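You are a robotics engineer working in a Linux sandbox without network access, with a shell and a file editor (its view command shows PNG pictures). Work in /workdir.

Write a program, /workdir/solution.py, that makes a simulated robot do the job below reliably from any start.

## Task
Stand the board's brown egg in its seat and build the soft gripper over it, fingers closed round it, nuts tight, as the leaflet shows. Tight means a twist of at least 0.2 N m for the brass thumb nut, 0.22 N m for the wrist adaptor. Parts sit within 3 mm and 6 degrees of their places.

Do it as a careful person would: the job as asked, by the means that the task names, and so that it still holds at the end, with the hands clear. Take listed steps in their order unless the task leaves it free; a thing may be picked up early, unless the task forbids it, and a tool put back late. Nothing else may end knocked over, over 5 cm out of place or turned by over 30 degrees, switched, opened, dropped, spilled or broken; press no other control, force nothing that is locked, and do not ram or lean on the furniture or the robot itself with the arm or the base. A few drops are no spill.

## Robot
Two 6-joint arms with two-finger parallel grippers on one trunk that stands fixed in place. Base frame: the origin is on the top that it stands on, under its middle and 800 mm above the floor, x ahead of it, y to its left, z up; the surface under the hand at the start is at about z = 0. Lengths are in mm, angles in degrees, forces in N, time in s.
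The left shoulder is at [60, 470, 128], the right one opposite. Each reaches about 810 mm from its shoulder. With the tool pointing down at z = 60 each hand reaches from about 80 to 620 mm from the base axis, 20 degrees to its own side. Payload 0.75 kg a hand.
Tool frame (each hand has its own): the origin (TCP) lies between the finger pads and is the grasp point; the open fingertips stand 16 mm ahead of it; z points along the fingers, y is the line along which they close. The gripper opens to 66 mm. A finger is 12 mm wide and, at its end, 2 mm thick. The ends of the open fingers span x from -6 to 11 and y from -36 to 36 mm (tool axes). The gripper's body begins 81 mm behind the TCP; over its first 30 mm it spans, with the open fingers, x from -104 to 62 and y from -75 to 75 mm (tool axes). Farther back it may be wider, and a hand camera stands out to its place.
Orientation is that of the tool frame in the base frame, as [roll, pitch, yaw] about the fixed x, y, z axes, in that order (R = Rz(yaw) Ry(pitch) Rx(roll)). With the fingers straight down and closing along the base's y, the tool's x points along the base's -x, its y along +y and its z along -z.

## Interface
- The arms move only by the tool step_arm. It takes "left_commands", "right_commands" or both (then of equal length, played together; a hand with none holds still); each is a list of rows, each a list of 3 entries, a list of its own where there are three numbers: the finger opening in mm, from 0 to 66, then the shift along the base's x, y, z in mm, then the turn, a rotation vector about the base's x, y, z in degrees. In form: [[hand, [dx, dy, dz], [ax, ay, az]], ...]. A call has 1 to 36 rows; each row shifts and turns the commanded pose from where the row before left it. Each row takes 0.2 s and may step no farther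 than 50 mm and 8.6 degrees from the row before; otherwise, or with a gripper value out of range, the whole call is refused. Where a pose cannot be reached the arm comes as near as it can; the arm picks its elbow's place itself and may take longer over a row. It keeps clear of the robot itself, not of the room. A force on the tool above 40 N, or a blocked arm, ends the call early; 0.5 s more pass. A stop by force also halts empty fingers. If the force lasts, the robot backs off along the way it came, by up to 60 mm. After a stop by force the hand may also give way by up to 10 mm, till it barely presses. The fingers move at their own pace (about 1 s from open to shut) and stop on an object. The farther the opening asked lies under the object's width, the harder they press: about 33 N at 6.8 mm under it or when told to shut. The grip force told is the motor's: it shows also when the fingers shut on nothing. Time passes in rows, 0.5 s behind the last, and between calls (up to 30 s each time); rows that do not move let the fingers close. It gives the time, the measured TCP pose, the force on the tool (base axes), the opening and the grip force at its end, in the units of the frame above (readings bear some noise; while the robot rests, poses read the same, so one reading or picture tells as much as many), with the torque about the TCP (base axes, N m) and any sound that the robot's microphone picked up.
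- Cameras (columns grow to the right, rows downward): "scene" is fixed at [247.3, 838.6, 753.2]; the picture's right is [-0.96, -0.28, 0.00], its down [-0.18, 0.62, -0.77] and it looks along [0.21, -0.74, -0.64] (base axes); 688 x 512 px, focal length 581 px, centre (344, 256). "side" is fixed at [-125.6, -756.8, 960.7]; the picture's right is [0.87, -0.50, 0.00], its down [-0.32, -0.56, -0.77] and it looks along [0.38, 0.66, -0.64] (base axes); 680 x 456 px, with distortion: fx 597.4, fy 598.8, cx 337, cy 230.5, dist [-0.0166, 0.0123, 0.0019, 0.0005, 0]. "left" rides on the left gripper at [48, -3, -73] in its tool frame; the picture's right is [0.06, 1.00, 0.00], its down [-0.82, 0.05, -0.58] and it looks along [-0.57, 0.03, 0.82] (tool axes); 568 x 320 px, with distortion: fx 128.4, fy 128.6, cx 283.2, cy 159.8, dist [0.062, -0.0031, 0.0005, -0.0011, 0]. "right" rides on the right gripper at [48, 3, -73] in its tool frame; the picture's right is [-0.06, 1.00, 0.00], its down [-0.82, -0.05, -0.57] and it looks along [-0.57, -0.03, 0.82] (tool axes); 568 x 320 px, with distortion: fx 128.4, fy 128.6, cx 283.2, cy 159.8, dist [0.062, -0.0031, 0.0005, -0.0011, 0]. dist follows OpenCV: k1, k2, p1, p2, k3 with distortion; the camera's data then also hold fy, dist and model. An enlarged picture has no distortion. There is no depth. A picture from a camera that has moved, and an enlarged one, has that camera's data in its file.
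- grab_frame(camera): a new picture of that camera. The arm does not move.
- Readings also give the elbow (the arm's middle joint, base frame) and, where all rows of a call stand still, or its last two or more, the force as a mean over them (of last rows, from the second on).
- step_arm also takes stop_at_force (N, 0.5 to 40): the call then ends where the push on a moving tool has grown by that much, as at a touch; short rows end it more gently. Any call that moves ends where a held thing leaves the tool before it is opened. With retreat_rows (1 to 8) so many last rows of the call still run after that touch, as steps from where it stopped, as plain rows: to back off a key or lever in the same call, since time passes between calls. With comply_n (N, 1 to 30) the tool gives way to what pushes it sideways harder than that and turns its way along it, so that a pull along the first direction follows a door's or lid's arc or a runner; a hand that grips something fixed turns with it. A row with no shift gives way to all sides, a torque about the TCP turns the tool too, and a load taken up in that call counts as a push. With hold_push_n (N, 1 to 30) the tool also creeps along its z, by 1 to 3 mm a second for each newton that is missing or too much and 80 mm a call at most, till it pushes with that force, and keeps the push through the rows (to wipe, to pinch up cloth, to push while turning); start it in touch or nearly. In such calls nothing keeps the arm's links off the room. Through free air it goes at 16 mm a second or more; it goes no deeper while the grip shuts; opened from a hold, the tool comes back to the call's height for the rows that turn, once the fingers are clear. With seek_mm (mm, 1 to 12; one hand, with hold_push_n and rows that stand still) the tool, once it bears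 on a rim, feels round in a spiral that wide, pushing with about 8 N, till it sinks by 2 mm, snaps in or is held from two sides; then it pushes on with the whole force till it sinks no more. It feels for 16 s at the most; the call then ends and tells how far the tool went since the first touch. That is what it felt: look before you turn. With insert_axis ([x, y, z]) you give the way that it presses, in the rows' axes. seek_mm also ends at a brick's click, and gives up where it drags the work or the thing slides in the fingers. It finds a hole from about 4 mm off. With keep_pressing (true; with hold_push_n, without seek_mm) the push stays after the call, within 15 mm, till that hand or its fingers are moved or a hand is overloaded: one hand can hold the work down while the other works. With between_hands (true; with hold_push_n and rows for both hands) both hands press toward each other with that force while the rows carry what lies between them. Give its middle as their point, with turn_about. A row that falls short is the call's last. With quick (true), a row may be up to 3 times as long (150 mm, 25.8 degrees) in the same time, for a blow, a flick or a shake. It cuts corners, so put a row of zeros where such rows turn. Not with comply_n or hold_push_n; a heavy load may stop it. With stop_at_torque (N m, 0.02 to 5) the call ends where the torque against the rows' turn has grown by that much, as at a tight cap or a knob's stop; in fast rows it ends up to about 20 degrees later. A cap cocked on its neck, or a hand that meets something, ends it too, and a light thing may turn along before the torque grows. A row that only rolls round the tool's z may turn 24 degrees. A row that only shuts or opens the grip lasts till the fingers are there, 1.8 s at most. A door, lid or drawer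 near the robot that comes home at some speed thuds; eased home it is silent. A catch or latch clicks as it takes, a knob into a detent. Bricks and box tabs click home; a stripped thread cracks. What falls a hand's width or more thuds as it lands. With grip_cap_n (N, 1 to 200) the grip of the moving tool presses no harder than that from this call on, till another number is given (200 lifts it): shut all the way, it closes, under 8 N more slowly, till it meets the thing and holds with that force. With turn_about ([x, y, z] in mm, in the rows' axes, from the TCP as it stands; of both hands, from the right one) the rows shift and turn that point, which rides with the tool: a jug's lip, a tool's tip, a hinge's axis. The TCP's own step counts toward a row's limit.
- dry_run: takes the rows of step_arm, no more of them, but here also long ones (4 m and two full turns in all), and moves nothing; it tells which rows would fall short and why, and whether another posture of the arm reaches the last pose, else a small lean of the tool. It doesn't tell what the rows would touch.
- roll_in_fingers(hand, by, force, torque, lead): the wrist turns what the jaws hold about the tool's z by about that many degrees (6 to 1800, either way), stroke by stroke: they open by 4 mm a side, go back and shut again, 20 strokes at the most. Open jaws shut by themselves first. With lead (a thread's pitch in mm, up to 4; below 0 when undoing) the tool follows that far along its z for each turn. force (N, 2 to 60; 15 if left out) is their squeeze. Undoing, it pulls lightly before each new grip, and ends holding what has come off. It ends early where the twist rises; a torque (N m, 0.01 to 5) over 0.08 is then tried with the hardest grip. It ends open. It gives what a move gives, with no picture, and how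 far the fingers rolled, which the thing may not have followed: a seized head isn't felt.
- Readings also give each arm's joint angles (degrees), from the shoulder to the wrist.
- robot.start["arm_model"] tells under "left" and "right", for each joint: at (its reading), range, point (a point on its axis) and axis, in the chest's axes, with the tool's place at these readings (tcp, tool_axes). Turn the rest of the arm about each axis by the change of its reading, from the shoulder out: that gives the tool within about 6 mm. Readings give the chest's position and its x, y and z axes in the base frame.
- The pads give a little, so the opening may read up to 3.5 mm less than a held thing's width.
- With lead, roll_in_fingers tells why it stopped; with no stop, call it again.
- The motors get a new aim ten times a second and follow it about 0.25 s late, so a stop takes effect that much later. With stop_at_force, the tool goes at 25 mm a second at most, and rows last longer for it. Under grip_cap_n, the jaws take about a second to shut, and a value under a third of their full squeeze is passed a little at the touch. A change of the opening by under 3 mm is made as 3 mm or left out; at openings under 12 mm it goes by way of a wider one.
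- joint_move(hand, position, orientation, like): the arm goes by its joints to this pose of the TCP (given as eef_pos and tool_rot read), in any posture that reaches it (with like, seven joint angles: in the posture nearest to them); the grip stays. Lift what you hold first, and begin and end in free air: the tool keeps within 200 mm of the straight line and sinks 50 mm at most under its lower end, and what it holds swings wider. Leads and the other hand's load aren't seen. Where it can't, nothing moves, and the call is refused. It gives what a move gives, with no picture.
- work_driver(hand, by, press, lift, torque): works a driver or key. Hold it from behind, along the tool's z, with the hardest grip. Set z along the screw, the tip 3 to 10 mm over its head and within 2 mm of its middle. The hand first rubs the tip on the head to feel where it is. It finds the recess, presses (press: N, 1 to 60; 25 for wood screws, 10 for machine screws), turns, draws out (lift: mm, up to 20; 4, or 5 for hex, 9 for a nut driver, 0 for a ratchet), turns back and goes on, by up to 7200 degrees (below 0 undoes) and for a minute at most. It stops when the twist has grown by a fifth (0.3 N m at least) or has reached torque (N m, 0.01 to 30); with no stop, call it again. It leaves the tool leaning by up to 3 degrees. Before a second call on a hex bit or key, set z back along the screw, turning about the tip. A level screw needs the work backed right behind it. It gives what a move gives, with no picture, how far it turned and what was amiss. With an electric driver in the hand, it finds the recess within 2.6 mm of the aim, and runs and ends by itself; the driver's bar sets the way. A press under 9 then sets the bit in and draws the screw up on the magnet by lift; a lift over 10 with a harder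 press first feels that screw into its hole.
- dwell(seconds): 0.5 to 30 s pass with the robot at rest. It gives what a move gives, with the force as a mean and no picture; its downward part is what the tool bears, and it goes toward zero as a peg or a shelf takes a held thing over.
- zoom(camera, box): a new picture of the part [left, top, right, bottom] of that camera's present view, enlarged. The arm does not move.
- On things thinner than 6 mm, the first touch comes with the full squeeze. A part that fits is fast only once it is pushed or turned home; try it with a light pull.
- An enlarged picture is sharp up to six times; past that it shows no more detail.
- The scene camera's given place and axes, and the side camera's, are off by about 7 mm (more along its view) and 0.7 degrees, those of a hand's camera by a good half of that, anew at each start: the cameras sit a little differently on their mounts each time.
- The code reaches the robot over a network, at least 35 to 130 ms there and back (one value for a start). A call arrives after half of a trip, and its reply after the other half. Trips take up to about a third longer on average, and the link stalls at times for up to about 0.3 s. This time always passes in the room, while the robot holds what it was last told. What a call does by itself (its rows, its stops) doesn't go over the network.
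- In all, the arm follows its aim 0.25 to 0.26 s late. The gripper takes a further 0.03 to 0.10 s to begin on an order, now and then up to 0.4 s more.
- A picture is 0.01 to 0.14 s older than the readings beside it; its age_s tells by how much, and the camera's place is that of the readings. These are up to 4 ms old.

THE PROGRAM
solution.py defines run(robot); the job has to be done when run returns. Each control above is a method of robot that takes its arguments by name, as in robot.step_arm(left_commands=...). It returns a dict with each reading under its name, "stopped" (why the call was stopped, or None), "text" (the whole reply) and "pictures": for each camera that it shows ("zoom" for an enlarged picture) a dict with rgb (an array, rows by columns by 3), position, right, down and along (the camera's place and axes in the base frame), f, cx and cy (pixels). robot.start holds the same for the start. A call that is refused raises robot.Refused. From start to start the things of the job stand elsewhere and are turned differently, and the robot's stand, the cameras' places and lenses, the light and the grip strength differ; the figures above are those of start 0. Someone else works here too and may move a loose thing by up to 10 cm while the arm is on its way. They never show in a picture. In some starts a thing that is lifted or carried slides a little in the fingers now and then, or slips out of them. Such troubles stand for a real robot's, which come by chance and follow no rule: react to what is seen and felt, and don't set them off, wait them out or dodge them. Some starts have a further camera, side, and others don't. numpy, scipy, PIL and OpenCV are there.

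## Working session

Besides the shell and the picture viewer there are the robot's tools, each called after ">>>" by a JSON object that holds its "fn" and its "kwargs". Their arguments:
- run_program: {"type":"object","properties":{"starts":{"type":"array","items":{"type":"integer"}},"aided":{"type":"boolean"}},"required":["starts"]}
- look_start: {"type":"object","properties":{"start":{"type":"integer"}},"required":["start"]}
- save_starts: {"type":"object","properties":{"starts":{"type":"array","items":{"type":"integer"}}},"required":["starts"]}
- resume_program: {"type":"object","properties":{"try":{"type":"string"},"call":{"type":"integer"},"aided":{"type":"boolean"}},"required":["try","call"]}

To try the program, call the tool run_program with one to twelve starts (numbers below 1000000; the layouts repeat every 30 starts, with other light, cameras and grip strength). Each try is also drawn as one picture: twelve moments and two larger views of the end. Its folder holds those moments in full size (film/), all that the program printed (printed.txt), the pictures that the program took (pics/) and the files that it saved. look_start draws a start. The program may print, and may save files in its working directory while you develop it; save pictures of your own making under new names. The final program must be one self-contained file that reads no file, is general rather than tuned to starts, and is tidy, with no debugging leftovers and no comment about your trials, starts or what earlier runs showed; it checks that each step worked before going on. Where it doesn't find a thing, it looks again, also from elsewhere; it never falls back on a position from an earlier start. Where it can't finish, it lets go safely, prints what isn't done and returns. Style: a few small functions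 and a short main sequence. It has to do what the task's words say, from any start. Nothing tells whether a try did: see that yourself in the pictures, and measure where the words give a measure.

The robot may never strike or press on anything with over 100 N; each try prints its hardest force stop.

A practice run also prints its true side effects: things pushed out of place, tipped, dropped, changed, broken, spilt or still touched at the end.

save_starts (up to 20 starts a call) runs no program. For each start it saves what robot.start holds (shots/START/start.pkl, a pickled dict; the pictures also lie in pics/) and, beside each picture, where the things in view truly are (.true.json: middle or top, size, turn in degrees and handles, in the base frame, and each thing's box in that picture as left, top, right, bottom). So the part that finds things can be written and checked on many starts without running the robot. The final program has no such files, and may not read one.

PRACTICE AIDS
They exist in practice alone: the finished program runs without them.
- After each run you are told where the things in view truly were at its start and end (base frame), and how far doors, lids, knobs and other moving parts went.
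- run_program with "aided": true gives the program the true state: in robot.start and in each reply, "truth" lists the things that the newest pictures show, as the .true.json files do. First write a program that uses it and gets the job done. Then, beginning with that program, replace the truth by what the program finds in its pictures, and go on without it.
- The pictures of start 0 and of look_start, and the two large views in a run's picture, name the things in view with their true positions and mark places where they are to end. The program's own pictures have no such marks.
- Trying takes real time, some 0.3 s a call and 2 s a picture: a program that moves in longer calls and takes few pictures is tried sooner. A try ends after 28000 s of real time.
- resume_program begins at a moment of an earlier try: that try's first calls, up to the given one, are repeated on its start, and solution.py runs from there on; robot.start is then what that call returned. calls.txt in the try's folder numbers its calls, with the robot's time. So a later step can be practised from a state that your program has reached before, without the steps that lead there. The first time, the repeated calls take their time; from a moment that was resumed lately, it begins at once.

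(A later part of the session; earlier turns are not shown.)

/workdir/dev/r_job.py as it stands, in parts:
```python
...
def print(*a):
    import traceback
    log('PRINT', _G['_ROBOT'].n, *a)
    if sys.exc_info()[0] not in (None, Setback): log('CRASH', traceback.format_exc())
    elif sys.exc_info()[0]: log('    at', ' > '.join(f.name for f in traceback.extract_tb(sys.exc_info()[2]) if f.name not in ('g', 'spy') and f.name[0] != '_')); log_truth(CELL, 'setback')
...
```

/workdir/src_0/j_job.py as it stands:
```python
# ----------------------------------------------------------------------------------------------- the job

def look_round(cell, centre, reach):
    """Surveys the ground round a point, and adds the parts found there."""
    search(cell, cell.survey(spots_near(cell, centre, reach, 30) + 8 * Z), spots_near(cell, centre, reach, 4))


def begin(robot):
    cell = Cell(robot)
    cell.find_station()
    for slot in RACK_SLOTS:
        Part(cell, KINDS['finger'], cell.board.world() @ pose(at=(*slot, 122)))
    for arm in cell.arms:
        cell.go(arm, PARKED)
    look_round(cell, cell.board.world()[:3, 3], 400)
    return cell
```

```bash
cd /workdir; cat src/j_job.py
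```

```text
# ----------------------------------------------------------------------------------------------- the job

TRIES, PATIENCE = 12, 3600


def look_round(cell, centre, reach):
    """Surveys the ground round a point, and adds the parts found there."""
    search(cell, cell.survey(spots_near(cell, centre, reach, 30) + 8 * Z), spots_near(cell, centre, reach, 4))


def take_stock(cell):
    for arm in cell.arms:
        cell.go(arm, PARKED)
    look_round(cell, cell.board.world()[:3, 3], 400)


def begin(cell):
    """Finds the board with its stand and the fingers in its rack, and then the loose parts."""
    cell.find_station()
    for slot in RACK_SLOTS:
        finger = Part(cell, KINDS['finger'], cell.board.world() @ pose(at=(*slot, 122)))
        cell.belief.reset(finger, finger.kind.doubt((3, 3, .3), 5)).sure = True
    persist(cell, lambda: take_stock(cell), 'the parts are not found')
    cell.belief.adopt(cell.mat, None)
    cell.begun = True


def loose_parts(cell, kind):
    """The parts of a kind that are still to be fitted. They are looked for if none are known, or if some are missed."""
    lost = [(place, 130) for other, place in cell.refuted if other is kind]
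    for centre, reach in lost[-1:] + [(cell.board.world()[:3, 3], 520), (None, None)]:
        known = [part for part in cell.parts if part.kind is kind]
        spare = [part for part in known if kind.shape is EGG and norm(part.local[:2, 3] - SPARE_EGG) < 35]
        parts = [part for part in known if not part.placed and part not in spare]
        if not reach or parts and (len(known) >= kind.count or cell.mishaps % 2 == 0):
            return parts
        look_round(cell, centre, reach)


def look_in(cell, kind, site):
    """A part that is missed may be in its site."""
    known = [part for part in cell.parts if part.kind is kind]
    if len(known) < kind.count and all(norm(site.gap(part)) > 30 for part in known):
        recognise(cell, Part(cell, kind, site.world()[-1]), .62)


def choose(cell, kind, site):
    """The part to fit next: one that has got to the site already, or else the easiest. Setbacks call for a new look."""
    if cell.mishaps:
        look_in(cell, kind, site)
    parts = loose_parts(cell, kind)
    parts = [part for part in parts if norm(site.gap(part)) < 30] or parts
    if any(part.blocked for part in parts) or cell.mishaps > 2 and cell.mishaps % 2:
        make_room(cell, parts)
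    if not parts:
        raise Setback(f'no {kind.name} is to be seen')
    for part in parts:
        if cell.mishaps and not part.sure:
            confirm(cell, part)
    part = easiest(cell, parts, site)[-1] if len(parts) > 1 else parts[0]
    if not part.sure:
        confirm(cell, part)
    return part


def assume_in(cell, part, site):
    """Takes a part to be on the line of its site, as far in as it was felt to go."""
    T = pose(at=-max(site.shortfall(part), 0) * site.axis()) @ site.world()[-1]
    part.parent, part.local, part.site, part.sure = site.base, inv(site.base.world()) @ T, site, False
    cell.belief.reset(part, part.kind.doubt(1.5, 2.5))


def close_views(cell, part, count):
    """Close pictures of a fitted part: from where the working hand stands, and then from ever other sides."""
    arm, views = max(cell.arms, key=lambda arm: effort(arm.q, PARKED)), []
    for _ in range(count):
        centre, radius = part.centre(), part.kind.size + 25
        views.append(cell.examine(centre, radius, views, [part]) if views else cell.look(arm, centre, radius))
        cell.review(views[-1], part.parent)
        yield views[-1]


def sits_right(cell, part):
    """Whether a part sits in its place, as seen from several sides if need be."""
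    if part.shape is EGG:
        return not leans(cell, part, min(4.5 + cell.mishaps / 2, 7)) and part.sure
    seen = []
    for k, view in enumerate(close_views(cell, part, 4)):
        if cell.observe(part, view, .57, NUDGED):
            seen.append(view)
            allowed = (1.2, 3) if k == 0 else (2, 4.5) if cell.mishaps < 2 else (2.7, 5.5)
            if np.less(part.site.misfit(part), allowed).all() and endwise(part, seen) > 5:
                return True
    part.sure = len(seen) > 1 and bool(endwise(part, seen) > 5)
    return False


def keep_home(cell, fingers):
    """Work on the barbs may drag a finger outward. Then it is pushed back to the end of its slot."""
    for finger in fingers:
        for _ in range(2):
            cell.belief.loosen(finger, spread(2, .3, .3, .5, .5, 1))
            for view in close_views(cell, finger, 3):
                if cell.observe(finger, view, .57) and cell.belief.doubt(finger, finger.parent)[0, 0] < .3:
                    break
            if finger.site.shortfall(finger) < 1.3 + cell.mishaps / 2:
                break
            poke(cell, finger)


def recover(cell):
    """Leaves both hands empty and clear after a setback, and finds board and stand again."""
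    cell.regain()
    for arm in cell.arms:
        if arm.load is not None:
            unload(cell, arm, cell.site)
        elif cell.clearance(arm)(arm.q) < 10:
            arm.set_jaws(max(arm.width + 8, arm.opening))
            arm.glide(pose(), arm.world(), backed(arm.world(), 20), 10)


def persist(cell, step, failure):
    """Tries a step till it works, and puts things in order after each setback. Late in the job it gives up sooner."""
    for cell.mishaps in range(TRIES):
        if cell.mishaps > 4 and max(arm.time for arm in cell.arms) > PATIENCE:
            break
        try:
            if cell.mishaps:
                recover(cell)
            return step()
        except Exception as trouble:
            print(f'Once more: {trouble}.')
    raise Setback(failure)


def fit(cell, name, base, way, skill, finish=None, prepare=None):
    """Fits one part and checks it. Some parts are set on by the skill, and finished after letting go."""
    def attempt():
        if prepare:
            prepare()
        part = choose(cell, KINDS[name], site)
        if not (finish and site.holds(part)):
            arm, turned_site = fetch(cell, part, site)
            skill(cell, arm, turned_site)
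            release(cell, arm, base)
        assume_in(cell, part, site)
        if finish:
            finish(cell, part, site)
        if not sits_right(cell, part):
            raise Setback(f'the {name} does not sit right')
        part.placed = True
        return part

    site = cell.site = Site(base, way)
    return persist(cell, attempt, f'the {name} is not fitted')


def build(cell):
    stand, gently = cell.stand, partial(insert, forces=[2])
    fit(cell, 'seat', stand, along(Z, [25, 12]), insert)
    egg = fit(cell, 'egg', stand, along(Z, [38, 31.7]), nestle)
    palm = fit(cell, 'palm', stand, along(Z, [177, 152]), insert)
    for post in POSTS:
        fit(cell, 'nut', stand, pose(at=(*post, 0)) @ along(Z, [177, 160]), gently, screw)
    fingers = [fit(cell, 'finger', palm, way, slide) for way in SLOT_WAYS]
    for finger in fingers:
        fit(cell, 'ring', finger, along(Z, [38, 16]), insert)
    fit(cell, 'manifold', palm, about(Z, 60) @ along(Z, [61, 32.5]), partial(insert, forces=[4, 8]), tamp,
        lambda: keep_home(cell, fingers))
    adaptor = fit(cell, 'adaptor', palm, along(Z, [61, 44.5]), gently, screw)
    fit(cell, 'coupling', adaptor, along(Z, [48, 33]), partial(insert, forces=[7, 18, 24, 30]))
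    persist(cell, lambda: right_egg(cell, egg), 'the egg is not upright')


def withdraw(cell):
    """Leaves the hands empty and parked, as far as that can be done."""
    for cell.mishaps in range(5):
        try:
            if cell.mishaps or any(arm.load for arm in cell.arms):
                recover(cell)
            for arm in cell.arms:
                cell.go(arm, PARKED)
            return
        except Exception as trouble:
            print(f'Not parked yet: {trouble}.')


def run(robot):
    cell = Cell(robot)
    try:
        begin(cell)
        build(cell)
    except Setback as trouble:
        print(f'Not finished: {trouble}, and the leaflet\'s later steps are not done.')
    withdraw(cell)
```

View /workdir/runs/062_start1040/film.png

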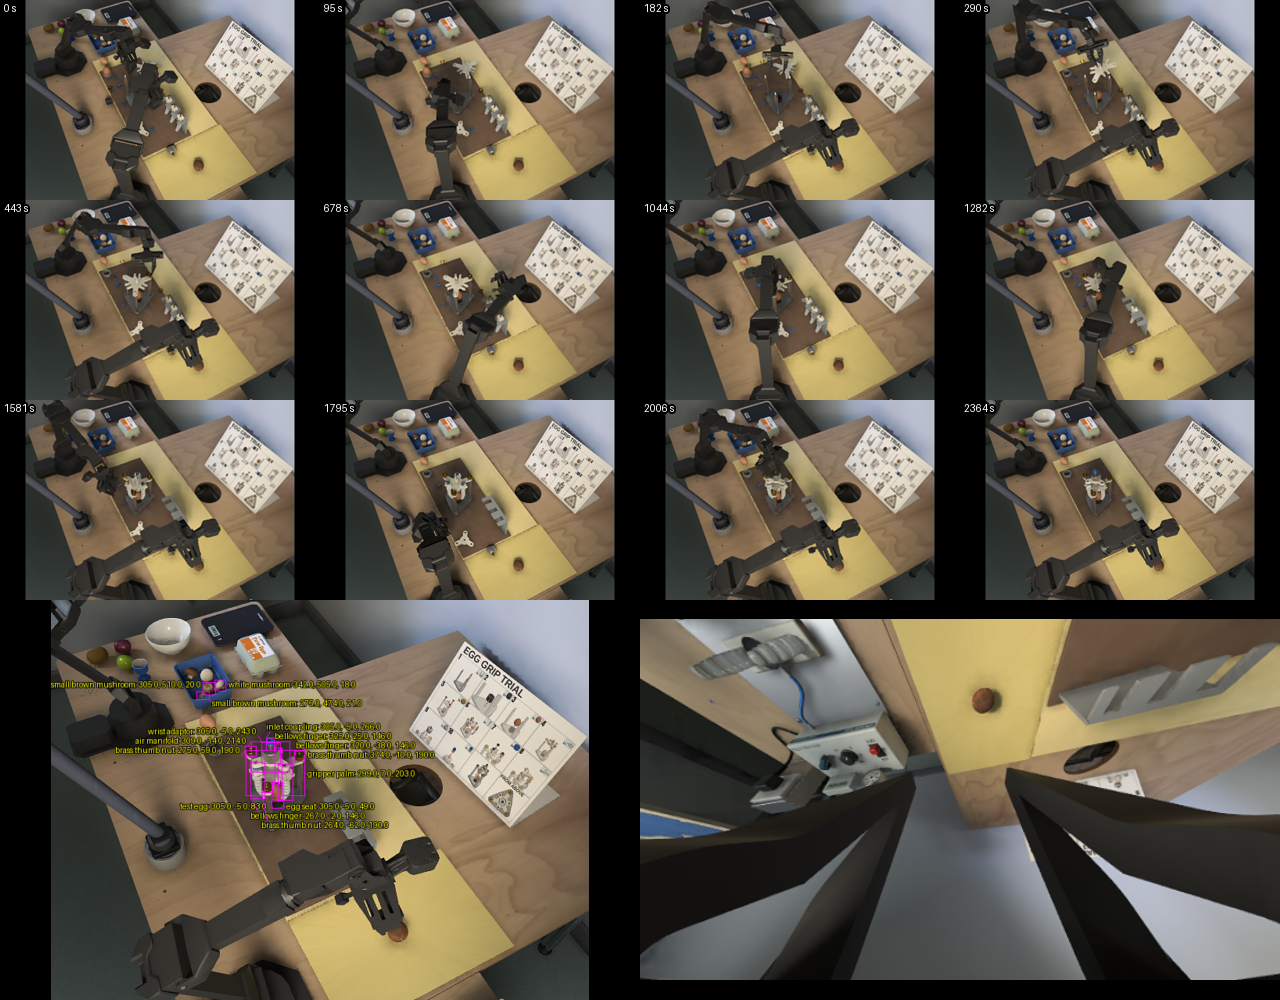

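View /workdir/runs/062_start1043/film.png

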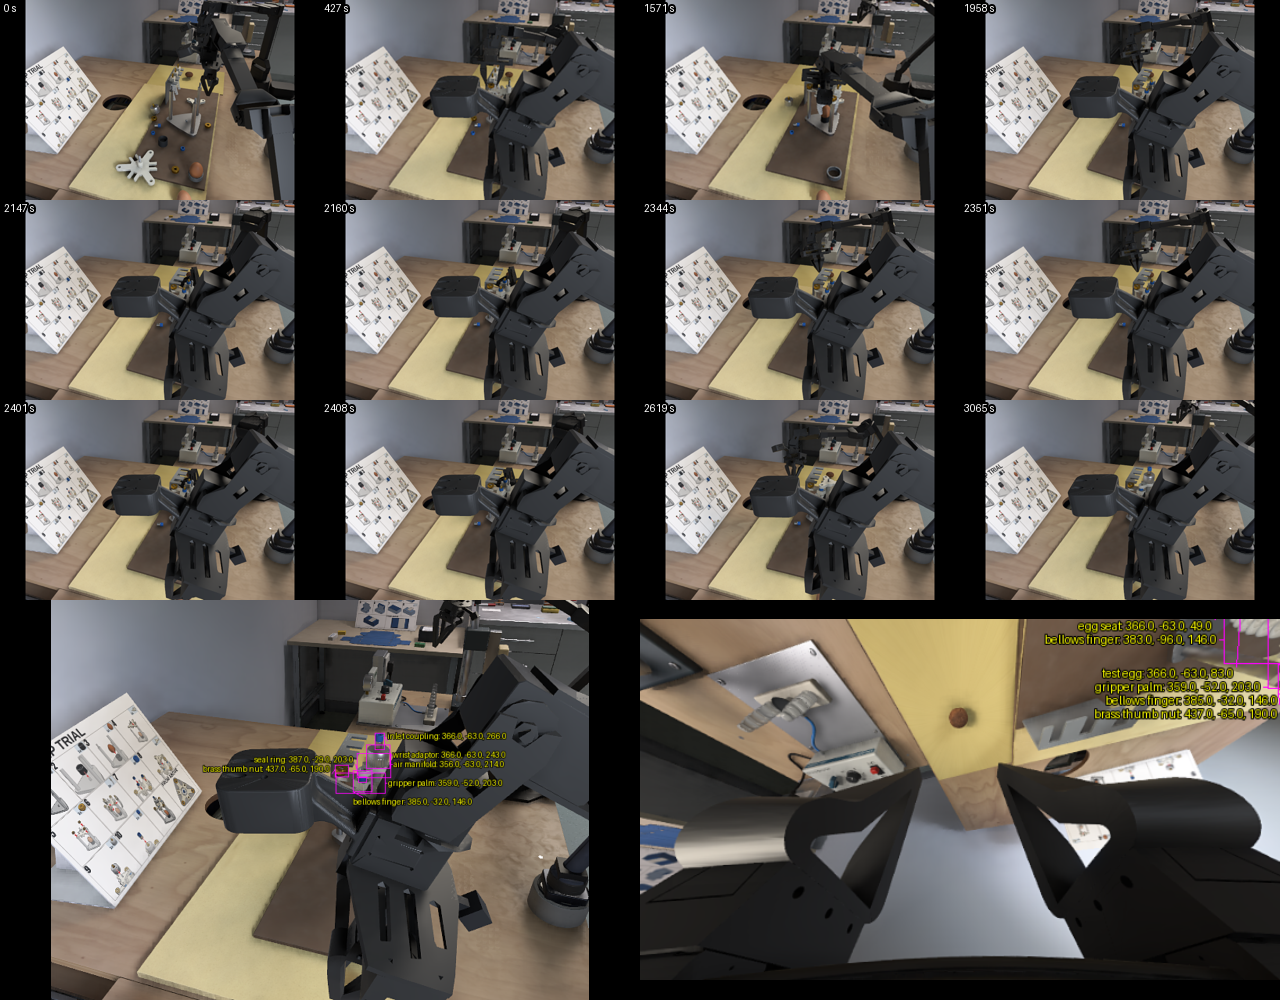

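```bash
cd /workdir; head -5 runs/062_start1040/calls.txt; tail -5 runs/062_start1040/calls.txt; cat src/i_handling.py | sed -n 1,360p
```

```text
1 15.4 s step_arm
2 18.1 s step_arm
3 23.5 s step_arm
4 23.6 s grab_frame
5 23.9 s zoom
1920 2354.0 s step_arm
1921 2354.1 s grab_frame
1922 2354.4 s zoom
1923 2362.5 s step_arm
1924 2364.3 s step_arm
# ---------------------------------------------------------------------------------------------- handling

RACK_WAY = pose(at=np.array([(-46, 0, 2), (0, 0, 2), (0, 0, 0)]))
SLOT_WAYS = about(Z, [60, -60, 180])[:, None] @ pose(at=np.array([(82, 0, 8.7), (69, 0, 8.7), (40, 0, 8.7)]))
RACK_BACK, RACK_FRONT = pose(at=(126, -255, 105)), pose(180 * Z, (120, -228, 60))
STEP, SNUG, TIGHT, SHUT = 7.5, .22, .44, 4
BACKS, HEIGHTS = np.array([0, 8, 20, 35, 50, 75, 100, 130]), (0, .9, -.9, 0, 1.8, -1.8, 2.7)


class Site(namedtuple('Site', 'base way')):
    """A place for a part, as the last of a way of poses in the frame of a thing."""

    def world(self):
        return self.base.world() @ self.way

    def axis(self):
        """The direction of the way's last stretch."""
        return unit(np.diff(self.world()[-2:, :3, 3], axis=0)[0])

    def tolerance(self):
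        return np.r_[.4 + .8 * abs(self.axis() @ self.world()[-1, :3, :3]), 1.5, 1.5, 2]

    def matching(self, part):
        """The same site, turned as nearly like the part as its symmetry allows."""
        offsets = twist(inv(self.world()[-1] @ part.kind.symmetry) @ part.world())
        return Site(self.base, self.way @ part.kind.symmetry[norm(offsets[:, 3:], axis=1).argmin()])

    def gap(self, part):
        return move(self.matching(part).world()[-1], part.shape.middle) - part.centre()

    def shortfall(self, part):
        return self.gap(part) @ self.axis()

    def misfit(self, part):
        """How far a part is from this place, in mm and in degrees."""
        offset = inv(self.matching(part).world()[-1]) @ part.world()
        return norm(self.gap(part)), angle(offset[:3, 2], Z) if part.kind.round else norm(twist(offset)[3:])

    def holds(self, part):
        """Whether a part has gone so far in that it stays."""
        aside = norm(np.cross(self.gap(part), self.axis()))
        return -9 < self.shortfall(part) < part.kind.caught and aside < 4 and self.misfit(part)[1] < 20


def backed(tools, distance):
    """Tool poses drawn back between the fingers' own line and straight up."""
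    y, z = tools[..., :3, 1], tools[..., :3, 2]
    return frame(np.eye(3), np.multiply.outer(distance, unit(Z - y * y[..., 2:] - z))) @ tools


def standoffs(arm, tools, clearance, least, slack=0):
    """From how far back the tool poses are best approached, and at what cost. A cramped standoff costs more."""
    backs, costs, tight = np.zeros(len(tools)), np.full(len(tools), np.inf), np.zeros(len(tools))
    left = np.arange(len(tools))
    for back in BACKS:
        q = arm.joints(backed(tools[left], back))
        play = np.minimum(leeway(q), (HIGH[2] - q[:, 2]) / 5) + slack / 3
        left, play, room = left[play > 1], play[play > 1], clearance(q[play > 1]) + slack
        left, play, room = (values[room > .3 + .03 * back] for values in (left, play, room))
        tight[left] = np.maximum(tight[left], (2 + .1 * back) / (room + .5) + 8 / (play + 2))
        free = (room > 15) & (back >= least)
        cost = tight[left] + back / 100 + np.where(free, 0, 10 if back >= 20 else np.inf)
        backs[left[cost < costs[left]]] = back
        costs[left], left = np.minimum(costs[left], cost), left[~free]
    return backs, costs


def reach(cell, arm, part, T, tools, opening, slack=0):
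    """Standoffs and costs of these poses of the tool round the part, if that lay at T."""
    found, usable = np.full((2, len(tools)), np.inf), tools[:, 2, 2] < .3
    clearance = cell.clearance(arm, opening, [part], [(part.shape, T)], laden=False)
    found[:, usable] = standoffs(arm, tools[usable], clearance, 50, slack)
    return found


def way_costs(cell, arm, part, way, grips, opening, slack=0, turns=None):
    """The costs of turns and grips for a part that is led along a way of poses, and taken or let go at the last.

    A long level stretch at the end calls for a light touch, which an arm lacks along its own length.
    """
    held = combine(part.kind.symmetry if turns is None else turns, grips)
    costs = reach(cell, arm, part, way[-1], way[-1] @ held, opening, slack)[1]
    clearance, stretch = cell.clearance(arm, part.kind.width, [part], laden=False), np.ptp(way[-2:, :2, 3], axis=0)
    for T in way[:-1]:
        costs[np.isfinite(costs)] += .5 * standoffs(arm, T @ held[np.isfinite(costs)], clearance, 0, slack)[1]
    if norm(stretch) > 20:
        drag = arm.drag(arm.joints(way[-2] @ held), unit((way[-1] - way[-2])[:3, 3]))
        costs += np.clip(5 * (drag - 5.7), 0, 30)
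    return costs.reshape(-1, len(grips))


def slots(cell, finger):
    """The slots of rack and palm that are free for a finger. In the rack it may face either way."""
    sites = [Site(cell.board, RACK_WAY @ pose((0, 0, yaw), (x - yaw / 25, y, 122)))
             for x, y in RACK_SLOTS for yaw in (0, 180)]
    sites += [Site(palm, way) for palm in cell.parts if palm.shape is PALM and palm.placed for way in SLOT_WAYS]
    others = np.array([other.world()[:3, 3] for other in cell.parts if other is not finger])
    return [site for site in sites if norm(others - site.world()[-1, :3, 3], axis=1).min() > 25]


def board_sites(cell, part, turns):
    """Sites on free stretches of the board, for a part in any of these turns."""
    spots = move(cell.board.world(), grid(rect(-95, 130, -270, 280), 15, 9))
    others = np.vstack([move(t.world(), t.shape.points) for t in cell.things() if t is not part])
    room = norm(spots[:, None, :2] - others[others[:, 2] > BOARD_TOP + 3, :2], axis=2).min(1) - part.kind.size
    room[cell.hidden(spots, spots.mean(0) + 9000 * Z, [part])] = -1
    turns = turns @ pose(at=-part.shape.middle)
    turns = along(Z, BOARD_TOP - move(turns, part.kind.shape.points)[..., 2].min(1)) @ turns
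    worth, places = np.minimum(room, 60) - .03 * norm(spots - part.centre(), axis=1) - 99 * (room < 8), []
    while len(places) < len(turns) or len(places) < 5 * len(turns) and worth.max() > -30:
        best = spots[worth.argmax()]
        places += list(pose(at=best * (1, 1, 0)) @ turns)
        worth[norm(spots - best, axis=1) < 110] = -999
    return [Site(cell.board, inv(cell.board.world()) @ along(Z, [12, 0]) @ T) for T in places]


def resting_sites(cell, part):
    """Sites where a part would lie still, to be taken up anew."""
    if part.kind.shape is FINGER:
        return slots(cell, part)
    lying = about(Z, np.arange(0, 360, 45)) @ about(Y, 90)
    return board_sites(cell, part, np.r_[pose()[None], lying] if part.kind.round else about(Z, np.arange(0, 120, 20)))


def berth(cell, part, site):
    """Where a part is, or is on its way into: a given site, a slot, or None if it lies free."""
    for other in [site] + slots(cell, part) * (part.kind.shape is FINGER):
        way, (off, askew) = other.world()[:, :3, 3], other.misfit(part)
        if off < min(norm(way[0] - way[-1]) + 15, 30) and (other is site or askew < 90):
            return other


def way_in(cell, part, site):
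    """The poses that lead to where a part is, in its own frame. A finger that hangs askew is set straight."""
    other = berth(cell, part, site)
    if other is None:
        return pose()[None]
    way = other.world()[:, :3, 3]
    end = part.world() if other is site or other.misfit(part)[1] < 6 else other.world()[-1]
    return np.r_[inv(part.world()) @ pose(at=way[:-1] - way[-1]) @ end, [pose()]]


def plans(cell, part, site):
    """Ever more painstaking plans: the cost, the arm and grip to take a part with, and the site to take it to next.

    In the second it may be put down on the way. In the third the fingers may open less, and close on it askew.
    In the fourth they reach less far round it.
    """
    def costs(way, opening, turns):
        return np.array([way_costs(cell, arm, part, way, grips, opening, 0, turns) for arm in cell.arms])

    def taking(opening):
        """A part that is in its site already is set right there, in the grip in which it is taken."""
        staying = costs(site.matching(part).world(), kind.ajar, turns) if site.holds(part) else 0
        return np.maximum(costs(start, opening, turns), staying)

    def best():
        own = kind.costs + 2 * grips[:, 2, 2] + 5 + 2 * cell.whim(2, len(grips))
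        table = np.array([first.min(1)] + ends)
        hops = (table[:, None] + table + own).reshape(len(table), len(table), -1)
        total, after = dijkstra(hops.min(2), indices=1, return_predecessors=True)
        after = max(after[0], 1)
        side, k = divmod(hops[0, after].argmin(), len(grips))
        return total[0], cell.arms[side], turns[first[side, :, k].argmin()] @ grips[k], sites[after - 1], part

    kind, start, turns, grips = part.kind, part.world() @ way_in(cell, part, site), part.kind.symmetry, part.kind.grips
    first, sites, ends = taking(kind.gape), [site], [costs(site.world(), kind.ajar, turns).min(1)]
    yield best()
    sites += resting_sites(cell, part)
    ends += [costs(other.world(), kind.gape, turns[::1 + kind.round]).min(1) + 2 * part.hops for other in sites[1:]]
    yield best()
    turns = pivot(kind.waist * Z, ASKEW) if kind.round else turns
    for penalty in (0, 10):
        first = taking(kind.ajar) + 20 * norm(turns[:, 2:3, :2], axis=2) + penalty
        yield best()
        grips = pose(at=grips[:, :3, 2] * (-2.5, -2.5, 0)) @ grips


def easiest(cell, parts, site):
    """The plan for the part that is easiest to bring to a site."""
    options = []
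    for enough, more in zip((16, 19, 35, np.inf), zip(*[plans(cell, part, site) for part in parts])):
        options += more
        best = min(options, key=lambda option: option[0])
        if best[0] < enough:
            return best[1:]
    for part in parts:
        part.sure, part.blocked = False, True
    raise Setback(f'no hand gets at the {parts[0].kind.name}')


def opening_for(cell, arm, part, tool):
    """The fingers open well clear of a part if there is room for that."""
    roomy = cell.clearance(arm, part.kind.gape, [part], laden=False)(arm.joints(tool)) > .3
    return part.kind.gape if roomy else part.kind.ajar


def approach(cell, part, arm, grip, fast=False, opening=None):
    """Brings the open fingers round a part, at this pose of the tool in the part's frame. A loose part must show."""
    planned = part.world() @ grip
    opening = opening or opening_for(cell, arm, part, planned)
    back = reach(cell, arm, part, part.world(), planned[None], opening, 1)[0, 0] or 20
    arm.set_jaws(opening)
    cell.go(arm, arm.joints(backed(planned, back)))
    part.sure &= fast
    stops = [back] + [stop for stop in (45, 18) if stop < back - 15] + [0]
    for stop, after in zip(stops, stops[1:]):
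        view = cell.look(arm, part.centre(), part.kind.size + 14)
        if cell.observe(part, view, .53, NUDGED) is False and not fast:
            raise Setback(f'the {part.kind.name} is not where it was')
        if cell.clearance(arm, opening, [part])(arm.joints(part.world() @ grip)) < -3:
            raise Setback(f'there is no room round the {part.kind.name}')
        arm.glide(inv(grip), *backed(part.world() @ grip, [stop, after]) @ inv(grip))
    return back


def pinch(part, arm, grip, tolerance=(1, 1, 1, 2, 2, 2)):
    """Shuts the fingers on a part. Gives the lag of the joints before that."""
    with suppress(Setback):  # fingertips that touch the ground a little early do no harm
        arm.settle(inv(grip), part.world(), np.array(tolerance), 5)
    if norm(arm.error(pose(at=PINCH), part.world() @ grip @ pose(at=PINCH))[:3]) > 5:
        raise Setback(f'the hand does not get round the {part.kind.name}')
    lag, arm.girth = arm.lag, part.kind.girth(grip)
    arm.set_jaws(0, part.kind.squeeze)
    if not arm.gripping() or arm.width > arm.girth + 2 + part.kind.width * abs(grip[2, 1]):
        raise Setback(f'the fingers missed the {part.kind.name}')
    return lag


def pick(cell, part, arm, grip):
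    """Takes hold of a part. Tells how far to draw back with it."""
    part.rescues, back = 0, approach(cell, part, arm, grip)
    pinch(part, arm, grip)
    cell.belief.adopt(part, arm)
    askew = abs(grip[2, 1]) * norm(grip[:2, 1])
    part.local[1, 3] -= move(part.local, move(grip, PINCH))[1]
    arm.load, part.sure = cell.belief.reset(part, part.drift(1) + part.kind.doubt(0, 50 * askew)), True
    return back


def draw_out(cell, arm, site, back=40):
    """Takes the held part out of where it lies."""
    part, slot = arm.load, berth(cell, arm.load, site)
    if part.kind.shape is FINGER and slot and slot.base is not cell.board:
        return slide_out(cell, arm, slot)
    way = part.world() @ way_in(cell, part, site)[::-1]
    for start, goal in zip(way, way[1:]):
        arm.glide(part.local, start, goal, 8)
    arm.glide(pose(), arm.world(), backed(arm.world(), back), 20)
    check_load(cell, arm)


def check_load(cell, arm, view=None):
    """Sees how the held part lies in the fingers. Soft parts are squashed between them."""
    part, kind = arm.load, arm.load.kind
    if kind.soft:
        share = (arm.width + .3 + min(kind.squeeze / 33, 1)) / arm.girth
        part.shape = Squashed(kind.shape, part.local[1, :3], np.clip(share, .7, 1))
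    view = view or cell.snap(arm.camera, part.centre(), kind.size + 10)
    if not arm.gripping() or cell.observe(part, view, .5, (.2, 2, 5)) is False and part.sure:
        part.sure = False
        raise Setback(f'the {kind.name} has slipped')


def bring(cell, arm, site):
    """Carries the held part to the last stretch of a site's way. Gives the site, turned to suit the hand."""
    part, grip = arm.load, inv(arm.load.local)
    costs = way_costs(cell, arm, part, site.world(), grip[None], part.kind.ajar, slack=3)
    if np.isinf(costs.min()):
        raise Setback(f'the {part.kind.name} lies wrongly in the fingers')
    site = Site(site.base, site.way @ part.kind.symmetry[costs.argmin()])
    tool = site.world()[0] @ grip
    back = standoffs(arm, tool[None], cell.clearance(arm), 20 * (len(site.way) < 3), 3)[0][0]
    back = back or 60 * (len(site.way) < 3)
    cell.go(arm, arm.joints(backed(tool, back)))
    for k in range(2):
        cell.bearings(cell.snap(arm.camera))
        watch(cell, arm, site)
        way = site.world() @ inv(part.local)
        way = np.r_[backed(way[0], [back, 15, 0] if len(way) < 3 else [back, 0]), way[1:-1]] @ part.local
        arm.glide(part.local, *way[k:k + 2])
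    return site


def watch(cell, arm, site, camera=None):
    """Looks at the held part and at the place that it is to go to. Tells whether that place was seen."""
    part = arm.load
    ends = np.array([part.centre(), move(site.world()[-1], part.shape.middle)])
    view = cell.snap(camera or arm.camera, ends.mean(0), norm(ends[0] - ends[1]) / 2 + part.kind.size + 8)
    if camera is None:
        check_load(cell, arm, view)
        return cell.review(view, site.base)
    return cell.review(view, site.base) and cell.observe(part, view, .62, (0, .7))


def let_go(cell, arm, part):
    """Opens the fingers, and draws them back without brushing the part."""
    tool = arm.world()
    arm.set_jaws(opening_for(cell, arm, part, tool))
    arm.glide(pose(), tool, backed(tool, 6), 3.5)
    back = standoffs(arm, tool[None], cell.clearance(arm, without=[part]), 50, 3)[0][0] or 30
    arm.glide(pose(), *backed(tool, [6, back]), 15)


def release(cell, arm, parent):
    """Leaves the held part on a thing."""
    part, arm.load = arm.load, None
    part.shape, part.sure = part.kind.shape, False
    cell.belief.adopt(part, parent)
    cell.belief.jolt(part, 2)
    let_go(cell, arm, part)


def lower(cell, arm, site):
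    """Lets the held part down onto board or rack. A squashed finger must swell first, or it would fall through."""
    part, racked = arm.load, len(site.way) == len(RACK_WAY)
    goal = pose(at=2 * racked * Z) @ site.world()[-1]
    arm.glide(part.local, part.world(), pose(at=2 * Z) @ goal, 6)
    arm.settle(part.local, goal, np.array([1, 1 - racked / 2, .7, 2, 2, 2]), 3 + 3 * racked)
    if racked:
        arm.set_jaws(0, 4)


def put_down(cell, arm, site):
    """Leaves the held part at a resting site."""
    part, skill = arm.load, lower if site.base is cell.board else slide
    skill(cell, arm, bring(cell, arm, site))
    release(cell, arm, site.base)
    part.sure, part.hops = len(site.way) > 2, part.hops + 1


def fetch(cell, part, site):
    """Brings a part to a site, with as many changes of grip as that needs. Gives the arm, and the site as turned."""
    for _ in range(4):
        inside, (arm, grip, stop, _) = site.holds(part), easiest(cell, [part], site)
        back = pick(cell, part, arm, grip)
        if inside and stop is site:
            return arm, site.matching(part)
        draw_out(cell, arm, site, back)
        if stop is site:
            return arm, bring(cell, arm, site)
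        put_down(cell, arm, stop)
        if not part.sure:
            confirm(cell, part)
    raise Setback(f'the {part.kind.name} does not come into a useful grip')


def unload(cell, arm, site):
    """Empties a hand after a setback. The part is put down, unless it is in its site or won't come away."""
    part = arm.load
    if part.placed:
        return release(cell, arm, site.base)
    arm.set_jaws(0)
    if arm.width < 1.5:
        arm.load = None
        cell.refuted.append((part.kind, part.centre()))
        return cell.parts.remove(part)
    part.rescues += 1
    if part.sure and site.holds(part) or part.rescues > 2:
        return release(cell, arm, site.base)
```

```bash
cd /workdir/runs; python3 - <<'E'
import glob,os,time,collections
G=collections.defaultdict(list)
for d in glob.glob('*_start*'):
    G[d[:3]].append(d)
for g in sorted(G)[-14:]:
    t0=[os.path.getmtime(d+'/solution.py') for d in G[g] if os.path.exists(d+'/solution.py')]
    t1=[os.path.getmtime(f) for d in G[g] for f in glob.glob(d+'/*') if os.path.isfile(f)]
    n=[sum(1 for _ in open(d+'/calls.txt')) for d in G[g] if os.path.exists(d+'/calls.txt')]
    if t0: print(g,len(G[g]),'starts',time.strftime('%d %H:%M',time.gmtime(min(t0))),'%.0f min'%((max(t1)-min(t0))/60),'calls max',max(n or [0]),'sum',sum(n))
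E
free -m
```

```text
049 6 starts 25 20:06 25 min calls max 671 sum 3776
050 12 starts 25 20:48 114 min calls max 2875 sum 20756
051 1 starts 25 23:00 1 min calls max 44 sum 44
052 1 starts 25 23:03 1 min calls max 22 sum 22
053 1 starts 25 23:05 1 min calls max 23 sum 23
054 12 starts 25 23:26 52 min calls max 1516 sum 12395
055 12 starts 26 00:29 17 min calls max 577 sum 6291
056 12 starts 26 00:51 79 min calls max 2885 sum 24711
057 1 starts 26 02:26 1 min calls max 44 sum 44
058 1 starts 26 02:27 0 min calls max 21 sum 21
059 12 starts 26 02:34 96 min calls max 2722 sum 25803
060 2 starts 26 04:24 6 min calls max 186 sum 368
061 12 starts 26 04:33 59 min calls max 2276 sum 19816
062 12 starts 26 06:00 84 min calls max 2779 sum 26956
               total        used        free      shared  buff/cache   available
Mem:            3984         393        2152          13        1714        3591
Swap:              0           0           0
```

```bash
cd /workdir/runs; for g in 050 054 056 059; do echo -n "$g: "; for d in ${g}_start*; do s=${d#*start}; echo -n "$((s%30))($(wc -l < $d/calls.txt)$(grep -q 'Not finished' $d/printed.txt $d/log.txt 2>/dev/null && echo F)) "; done; echo; done
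```

```text
050: 13(1749) 16(2195) 17(1307) 18(1466) 19(1643) 20(2875) 21(2451) 22(2138) 23(612) 24(2384) 26(653) 27(1283) 
054: 0(1047) 1(718) 4(1028) 12(1011) 13(1113) 15(608) 16(1099) 17(1075) 20(1093) 23(1119) 24(968) 26(1516) 
056: 0(1499) 1(2173) 2(2173) 4(1745) 5(2260) 8(1792) 10(1847) 12(2407) 15(2885) 24(2087) 26(1993) 29(1850) 
059: 0(1883) 1(2195) 2(2073) 3(2578) 4(2275) 5(2722) 8(1897) 12(1974) 15(1652) 19(2080) 24(2215) 26(2259) 
```

>>> {"fn": "run_program", "kwargs": {"starts": [1044,1045,1046,1047,1048,1049]}}

```text
start 1044: the program ran to its end; ended at 2617 s after 2244 calls; force stops 0; side effects: none; picture: runs/063_start1044/film.png
truly, at the start (base frame, mm): egg seat middle [280.0, 175.0, 37.0], turned -90.0 degrees; test egg middle [280.0, 308.0, 53.0], turned -90.0 degrees; gripper palm middle [470.0, 228.0, 52.0], turned 94.0 degrees; bellows finger middle [457.0, -94.0, 109.0], turned 0.0 degrees; seal ring middle [496.0, -191.0, 28.0], turned -147.0 degrees; bellows finger middle [457.0, -150.0, 109.0], turned 0.0 degrees; seal ring middle [412.0, -174.0, 28.0], turned -116.0 degrees; bellows finger middle [457.0, -206.0, 109.0], turned 0.0 degrees; seal ring middle [365.0, -240.0, 28.0], turned -53.0 degrees; air manifold middle [280.0, -115.0, 29.0], turned -90.0 degrees; brass thumb nut middle [190.0, 70.0, 8.0], turned -33.0 degrees; brass thumb nut middle [363.0, 299.0, 30.0], turned -106.0 degrees; brass thumb nut middle [411.0, -114.0, 30.0], turned -178.0 degrees; wrist adaptor middle [260.0, -236.0, 45.0], turned 62.0 degrees; inlet coupling middle [192.0, 17.0, 7.0], turned 87.0 degrees; trial stand middle [376.0, 50.0, 110.0], turned -90.0 degrees
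truly, at the end (base frame, mm): egg seat middle [358.0, 25.0, 49.0], turned -34.0 degrees; test egg middle [358.0, 26.0, 83.0], turned 63.0 degrees; gripper palm middle [352.0, 13.0, 203.0], turned 154.0 degrees; bellows finger middle [374.0, 57.0, 146.0], turned 64.0 degrees; seal ring middle [317.0, 23.0, 203.0], turned 142.0 degrees; bellows finger middle [378.0, -6.0, 146.0], turned -55.0 degrees; seal ring middle [380.0, -10.0, 203.0], turned -47.0 degrees; bellows finger middle [321.0, 22.0, 146.0], turned -176.0 degrees; seal ring middle [376.0, 60.0, 203.0], turned 76.0 degrees; air manifold middle [347.0, 23.0, 214.0], turned -87.0 degrees; brass thumb nut middle [327.0, -38.0, 190.0], turned 126.0 degrees; brass thumb nut middle [427.0, 30.0, 190.0], turned 48.0 degrees; brass thumb nut middle [319.0, 83.0, 190.0], turned -117.0 degrees; wrist adaptor middle [358.0, 24.0, 243.0], turned -115.0 degrees; inlet coupling middle [358.0, 25.0, 266.0], turned 13.0 degrees; left soft finger tip middle [305.0, -704.0, 108.0], turned to -0.0 degrees (shut 0.0, open 40.0)
truly, parts that move: left soft finger upper link turns from 0 (shut) to 40 (open) degrees: -0.1 at the start, -0.1 to -0.1 on the way, -0.1 at the end; left soft finger tip turns from 0 (shut) to 40 (open) degrees: -0 at the start, -0 to -0 on the way, -0 at the end
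Once more: the hand does not get round the nut.
Once more: the ring is not where it was seen.

start 1045: the program ran to its end; ended at 2625 s after 2134 calls; force stops 0; side effects: none; picture: runs/063_start1045/film.png
truly, at the start (base frame, mm): egg seat middle [219.0, 116.0, 18.0], turned 88.0 degrees; test egg middle [565.0, -35.0, 33.0], turned 44.0 degrees; gripper palm middle [448.0, 150.0, 52.0], turned -90.0 degrees; bellows finger middle [457.0, -194.0, 109.0], turned 0.0 degrees; seal ring middle [255.0, 31.0, 28.0], turned 67.0 degrees; bellows finger middle [456.0, -250.0, 109.0], turned 0.0 degrees; seal ring middle [411.0, -214.0, 28.0], turned 95.0 degrees; bellows finger middle [456.0, -306.0, 109.0], turned 0.0 degrees; seal ring middle [234.0, -324.0, 7.0], turned 91.0 degrees; air manifold middle [280.0, -215.0, 29.0], turned -90.0 degrees; brass thumb nut middle [372.0, 259.0, 23.0], turned -149.0 degrees; brass thumb nut middle [214.0, 204.0, 8.0], turned 115.0 degrees; brass thumb nut middle [330.0, 163.0, 30.0], turned 47.0 degrees; wrist adaptor middle [290.0, -394.0, 26.0], turned -5.0 degrees; inlet coupling middle [270.0, -50.0, 30.0], turned -126.0 degrees; trial stand middle [376.0, -50.0, 110.0], turned -90.0 degrees
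truly, at the end (base frame, mm): egg seat middle [376.0, -46.0, 49.0], turned -100.0 degrees; test egg middle [376.0, -46.0, 83.0], turned 140.0 degrees; gripper palm middle [369.0, -58.0, 203.0], turned 150.0 degrees; bellows finger middle [393.0, -79.0, 146.0], turned -60.0 degrees; bellows finger middle [394.0, -15.0, 146.0], turned 60.0 degrees; bellows finger middle [339.0, -46.0, 146.0], turned -180.0 degrees; seal ring middle [335.0, -46.0, 203.0], turned -113.0 degrees; air manifold middle [380.0, -39.0, 214.0], turned 149.0 degrees; brass thumb nut middle [341.0, 14.0, 190.0], turned 66.0 degrees; brass thumb nut middle [341.0, -107.0, 190.0], turned 14.0 degrees; brass thumb nut middle [446.0, -47.0, 190.0], turned 32.0 degrees; wrist adaptor middle [375.0, -47.0, 243.0], turned 103.0 degrees; inlet coupling middle [375.0, -47.0, 266.0], turned -126.0 degrees; small brown mushroom middle [328.0, 548.0, 20.0], turned 109.0 degrees; white mushroom middle [370.0, 520.0, 19.0], turned 10.0 degrees; mushroom punnet middle [350.0, 485.0, 25.0], turned -90.0 degrees
truly, parts that move: air pump switch slides from 0 (shut) to 16 (open) mm: 0 at the start, 0 to 0 on the way, 0 at the end; left soft finger tip turns from 0 (shut) to 40 (open) degrees: -0 at the start, -0 to -0 on the way, -0 at the end
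Once more: the adaptor is not where it was seen.

start 1046: the program ran to its end; ended at 2495 s after 2071 calls; force stops 0; side effects: none; picture: runs/063_start1046/film.png
truly, at the start (base frame, mm): egg seat middle [333.0, 137.0, 37.0], turned -103.0 degrees; test egg middle [280.0, 208.0, 53.0], turned -90.0 degrees; gripper palm middle [448.0, 150.0, 52.0], turned -90.0 degrees; bellows finger middle [457.0, -194.0, 109.0], turned 0.0 degrees; seal ring middle [513.0, -307.0, 21.0], turned 90.0 degrees; bellows finger middle [456.0, -250.0, 109.0], turned 0.0 degrees; seal ring middle [498.0, -104.0, 28.0], turned -129.0 degrees; bellows finger middle [456.0, -306.0, 109.0], turned 0.0 degrees; seal ring middle [232.0, -138.0, 7.0], turned 75.0 degrees; air manifold middle [378.0, -212.0, 29.0], turned 167.0 degrees; brass thumb nut middle [347.0, 210.0, 30.0], turned -90.0 degrees; brass thumb nut middle [342.0, 81.0, 30.0], turned 25.0 degrees; brass thumb nut middle [248.0, 15.0, 30.0], turned 114.0 degrees; wrist adaptor middle [250.0, -338.0, 45.0], turned -4.0 degrees; inlet coupling middle [250.0, 108.0, 30.0], turned -159.0 degrees; trial stand middle [376.0, -50.0, 110.0], turned -90.0 degrees
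truly, at the end (base frame, mm): egg seat middle [370.0, -56.0, 49.0], turned -134.0 degrees; test egg middle [370.0, -56.0, 83.0], turned -128.0 degrees; gripper palm middle [362.0, -68.0, 203.0], turned 149.0 degrees; bellows finger middle [386.0, -89.0, 146.0], turned -61.0 degrees; seal ring middle [329.0, -55.0, 203.0], turned 66.0 degrees; bellows finger middle [332.0, -55.0, 146.0], turned 179.0 degrees; seal ring middle [390.0, -23.0, 203.0], turned -80.0 degrees; bellows finger middle [388.0, -25.0, 146.0], turned 58.0 degrees; seal ring middle [387.0, -92.0, 203.0], turned 18.0 degrees; air manifold middle [358.0, -57.0, 214.0], turned -92.0 degrees; brass thumb nut middle [333.0, -116.0, 190.0], turned -3.0 degrees; brass thumb nut middle [336.0, 5.0, 190.0], turned 100.0 degrees; brass thumb nut middle [439.0, -58.0, 190.0], turned 127.0 degrees; wrist adaptor middle [368.0, -56.0, 243.0], turned 151.0 degrees; inlet coupling middle [368.0, -56.0, 266.0], turned -162.0 degrees; mushroom punnet middle [350.0, 485.0, 25.0], turned -90.0 degrees
truly, parts that move: egg box lid turns from 0 (shut) to 150 (open) degrees: -0 at the start, -0 to -0 on the way, -0 at the end
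Once more: the hand does not get round the nut.
Once more: the fingers missed the finger.

start 1047: the program ran to its end; ended at 2662 s after 2141 calls; force stops 0; side effects: none; picture: runs/063_start1047/film.png
truly, at the start (base frame, mm): egg seat middle [202.0, 247.0, 37.0], turned 148.0 degrees; test egg middle [514.0, 130.0, 33.0], turned 46.0 degrees; gripper palm middle [412.0, 287.0, 52.0], turned -14.0 degrees; bellows finger middle [407.0, -94.0, 109.0], turned 0.0 degrees; seal ring middle [463.0, 80.0, 19.0], turned -22.0 degrees; bellows finger middle [407.0, -150.0, 109.0], turned 0.0 degrees; seal ring middle [320.0, -123.0, 28.0], turned -90.0 degrees; bellows finger middle [407.0, -206.0, 109.0], turned 0.0 degrees; seal ring middle [467.0, -200.0, 21.0], turned -90.0 degrees; air manifold middle [230.0, -115.0, 29.0], turned -90.0 degrees; brass thumb nut middle [267.0, 335.0, 30.0], turned 136.0 degrees; brass thumb nut middle [156.0, 78.0, 8.0], turned -170.0 degrees; brass thumb nut middle [323.0, -69.0, 30.0], turned -167.0 degrees; wrist adaptor middle [163.0, -6.0, 21.0], turned 92.0 degrees; inlet coupling middle [292.0, 221.0, 30.0], turned 116.0 degrees; trial stand middle [326.0, 50.0, 110.0], turned -90.0 degrees
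truly, at the end (base frame, mm): egg seat middle [312.0, 42.0, 49.0], turned -33.0 degrees; test egg middle [312.0, 42.0, 83.0], turned 52.0 degrees; gripper palm middle [306.0, 30.0, 203.0], turned 149.0 degrees; bellows finger middle [331.0, 73.0, 146.0], turned 59.0 degrees; bellows finger middle [330.0, 10.0, 146.0], turned -61.0 degrees; seal ring middle [332.0, 76.0, 203.0], turned -30.0 degrees; bellows finger middle [275.0, 43.0, 146.0], turned 179.0 degrees; seal ring middle [331.0, 6.0, 203.0], turned 97.0 degrees; air manifold middle [317.0, 50.0, 214.0], turned 148.0 degrees; brass thumb nut middle [382.0, 41.0, 190.0], turned -123.0 degrees; brass thumb nut middle [276.0, -18.0, 190.0], turned -4.0 degrees; brass thumb nut middle [278.0, 103.0, 190.0], turned -174.0 degrees; wrist adaptor middle [312.0, 42.0, 243.0], turned -111.0 degrees; inlet coupling middle [312.0, 42.0, 266.0], turned 157.0 degrees; left soft finger tip middle [255.0, -704.0, 108.0], turned to -0.0 degrees (shut 0.0, open 40.0); air pump switch middle [417.0, -672.0, 97.0], slid to 0.0 (shut 0.0, open 16.0)
truly, parts that move: air pump switch slides from 0 (shut) to 16 (open) mm: 0 at the start, 0 to 0 on the way, 0 at the end; left soft finger tip turns from 0 (shut) to 40 (open) degrees: -0 at the start, -0 to -0 on the way, -0 at the end
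Once more: the ring has slipped.
Once more: the ring has slipped.

start 1048: the program ran to its end; ended at 2138 s after 1833 calls; force stops 0; side effects: none; picture: runs/063_start1048/film.png
truly, at the start (base frame, mm): egg seat middle [259.0, -141.0, 37.0], turned 137.0 degrees; test egg middle [230.0, 308.0, 53.0], turned -90.0 degrees; gripper palm middle [413.0, 337.0, 52.0], turned 41.0 degrees; bellows finger middle [407.0, -94.0, 109.0], turned 0.0 degrees; seal ring middle [344.0, -239.0, 28.0], turned -152.0 degrees; bellows finger middle [407.0, -150.0, 109.0], turned 0.0 degrees; seal ring middle [449.0, -63.0, 28.0], turned 173.0 degrees; bellows finger middle [407.0, -206.0, 109.0], turned 0.0 degrees; seal ring middle [202.0, 99.0, 28.0], turned 13.0 degrees; air manifold middle [178.0, 5.0, 22.0], turned -72.0 degrees; brass thumb nut middle [261.0, 226.0, 30.0], turned 94.0 degrees; brass thumb nut middle [463.0, 80.0, 26.0], turned 81.0 degrees; brass thumb nut middle [429.0, 143.0, 30.0], turned -80.0 degrees; wrist adaptor middle [209.0, -247.0, 45.0], turned -113.0 degrees; inlet coupling middle [235.0, 259.0, 30.0], turned -92.0 degrees; trial stand middle [326.0, 50.0, 110.0], turned -90.0 degrees
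truly, at the end (base frame, mm): egg seat middle [309.0, 56.0, 49.0], turned 62.0 degrees; test egg middle [309.0, 56.0, 83.0], turned -26.0 degrees; gripper palm middle [322.0, 56.0, 203.0], turned -91.0 degrees; bellows finger middle [327.0, 87.0, 146.0], turned 60.0 degrees; seal ring middle [328.0, 21.0, 203.0], turned -61.0 degrees; bellows finger middle [326.0, 24.0, 146.0], turned -61.0 degrees; bellows finger middle [272.0, 56.0, 146.0], turned 179.0 degrees; seal ring middle [329.0, 90.0, 203.0], turned -53.0 degrees; air manifold middle [313.0, 48.0, 214.0], turned 28.0 degrees; brass thumb nut middle [274.0, 117.0, 190.0], turned -89.0 degrees; brass thumb nut middle [273.0, -4.0, 190.0], turned 101.0 degrees; brass thumb nut middle [379.0, 55.0, 190.0], turned -38.0 degrees; wrist adaptor middle [309.0, 56.0, 242.0], turned -57.0 degrees; inlet coupling middle [309.0, 56.0, 266.0], turned 38.0 degrees; left soft finger tip middle [255.0, -704.0, 108.0], turned to -0.0 degrees (shut 0.0, open 40.0); air pump switch middle [417.0, -672.0, 97.0], slid to 0.0 (shut 0.0, open 16.0)
truly, parts that move: left soft finger tip turns from 0 (shut) to 40 (open) degrees: -0 at the start, -0 to -0 on the way, -0 at the end; egg box lid turns from 0 (shut) to 150 (open) degrees: -0 at the start, -0 to -0 on the way, -0 at the end; air pump switch slides from 0 (shut) to 16 (open) mm: 0 at the start, 0 to 0 on the way, 0 at the end
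Once more: the left hand met something.

start 1049: the program ran to its end; ended at 2643 s after 2224 calls; force stops 0; side effects: none; picture: runs/063_start1049/film.png
truly, at the start (base frame, mm): egg seat middle [235.0, 219.0, 37.0], turned -7.0 degrees; test egg middle [418.0, 167.0, 51.0], turned -4.0 degrees; gripper palm middle [433.0, 332.0, 52.0], turned -127.0 degrees; bellows finger middle [407.0, -94.0, 109.0], turned 0.0 degrees; seal ring middle [199.0, -41.0, 28.0], turned 72.0 degrees; bellows finger middle [407.0, -150.0, 109.0], turned 0.0 degrees; seal ring middle [274.0, -181.0, 28.0], turned -171.0 degrees; bellows finger middle [407.0, -206.0, 109.0], turned 0.0 degrees; seal ring middle [339.0, -229.0, 28.0], turned -10.0 degrees; air manifold middle [178.0, -119.0, 22.0], turned -81.0 degrees; brass thumb nut middle [179.0, 286.0, 13.0], turned 89.0 degrees; brass thumb nut middle [433.0, 53.0, 30.0], turned -86.0 degrees; brass thumb nut middle [348.0, 181.0, 30.0], turned 10.0 degrees; wrist adaptor middle [470.0, -239.0, 42.0], turned -91.0 degrees; inlet coupling middle [218.0, 108.0, 30.0], turned 119.0 degrees; trial stand middle [326.0, 50.0, 110.0], turned -90.0 degrees
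truly, at the end (base frame, mm): egg seat middle [351.0, 62.0, 49.0], turned -103.0 degrees; test egg middle [351.0, 62.0, 83.0], turned -28.0 degrees; gripper palm middle [351.0, 75.0, 203.0], turned -7.0 degrees; bellows finger middle [384.0, 76.0, 146.0], turned 24.0 degrees; seal ring middle [387.0, 77.0, 203.0], turned 78.0 degrees; bellows finger middle [321.0, 84.0, 146.0], turned 143.0 degrees; bellows finger middle [345.0, 25.0, 146.0], turned -97.0 degrees; seal ring middle [319.0, 86.0, 203.0], turned 75.0 degrees; air manifold middle [348.0, 52.0, 214.0], turned -8.0 degrees; brass thumb nut middle [286.0, 34.0, 190.0], turned -176.0 degrees; brass thumb nut middle [359.0, 132.0, 190.0], turned 39.0 degrees; brass thumb nut middle [407.0, 20.0, 190.0], turned 64.0 degrees; wrist adaptor middle [350.0, 62.0, 243.0], turned 175.0 degrees; inlet coupling middle [350.0, 62.0, 266.0], turned 110.0 degrees; left soft finger tip middle [255.0, -704.0, 108.0], turned to -0.0 degrees (shut 0.0, open 40.0); air pump switch middle [417.0, -672.0, 97.0], slid to 0.0 (shut 0.0, open 16.0)
truly, parts that move: air pump switch slides from 0 (shut) to 16 (open) mm: 0 at the start, 0 to 0 on the way, 0 at the end; left soft finger tip turns from 0 (shut) to 40 (open) degrees: -0 at the start, -0 to -0 on the way, -0 at the end
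Once more: the egg does not sit right.
Once more: the egg is not where it was seen.
Once more: the right arm has no free way.
Once more: the right arm has no free way.
Once more: the right arm has no free way.
```

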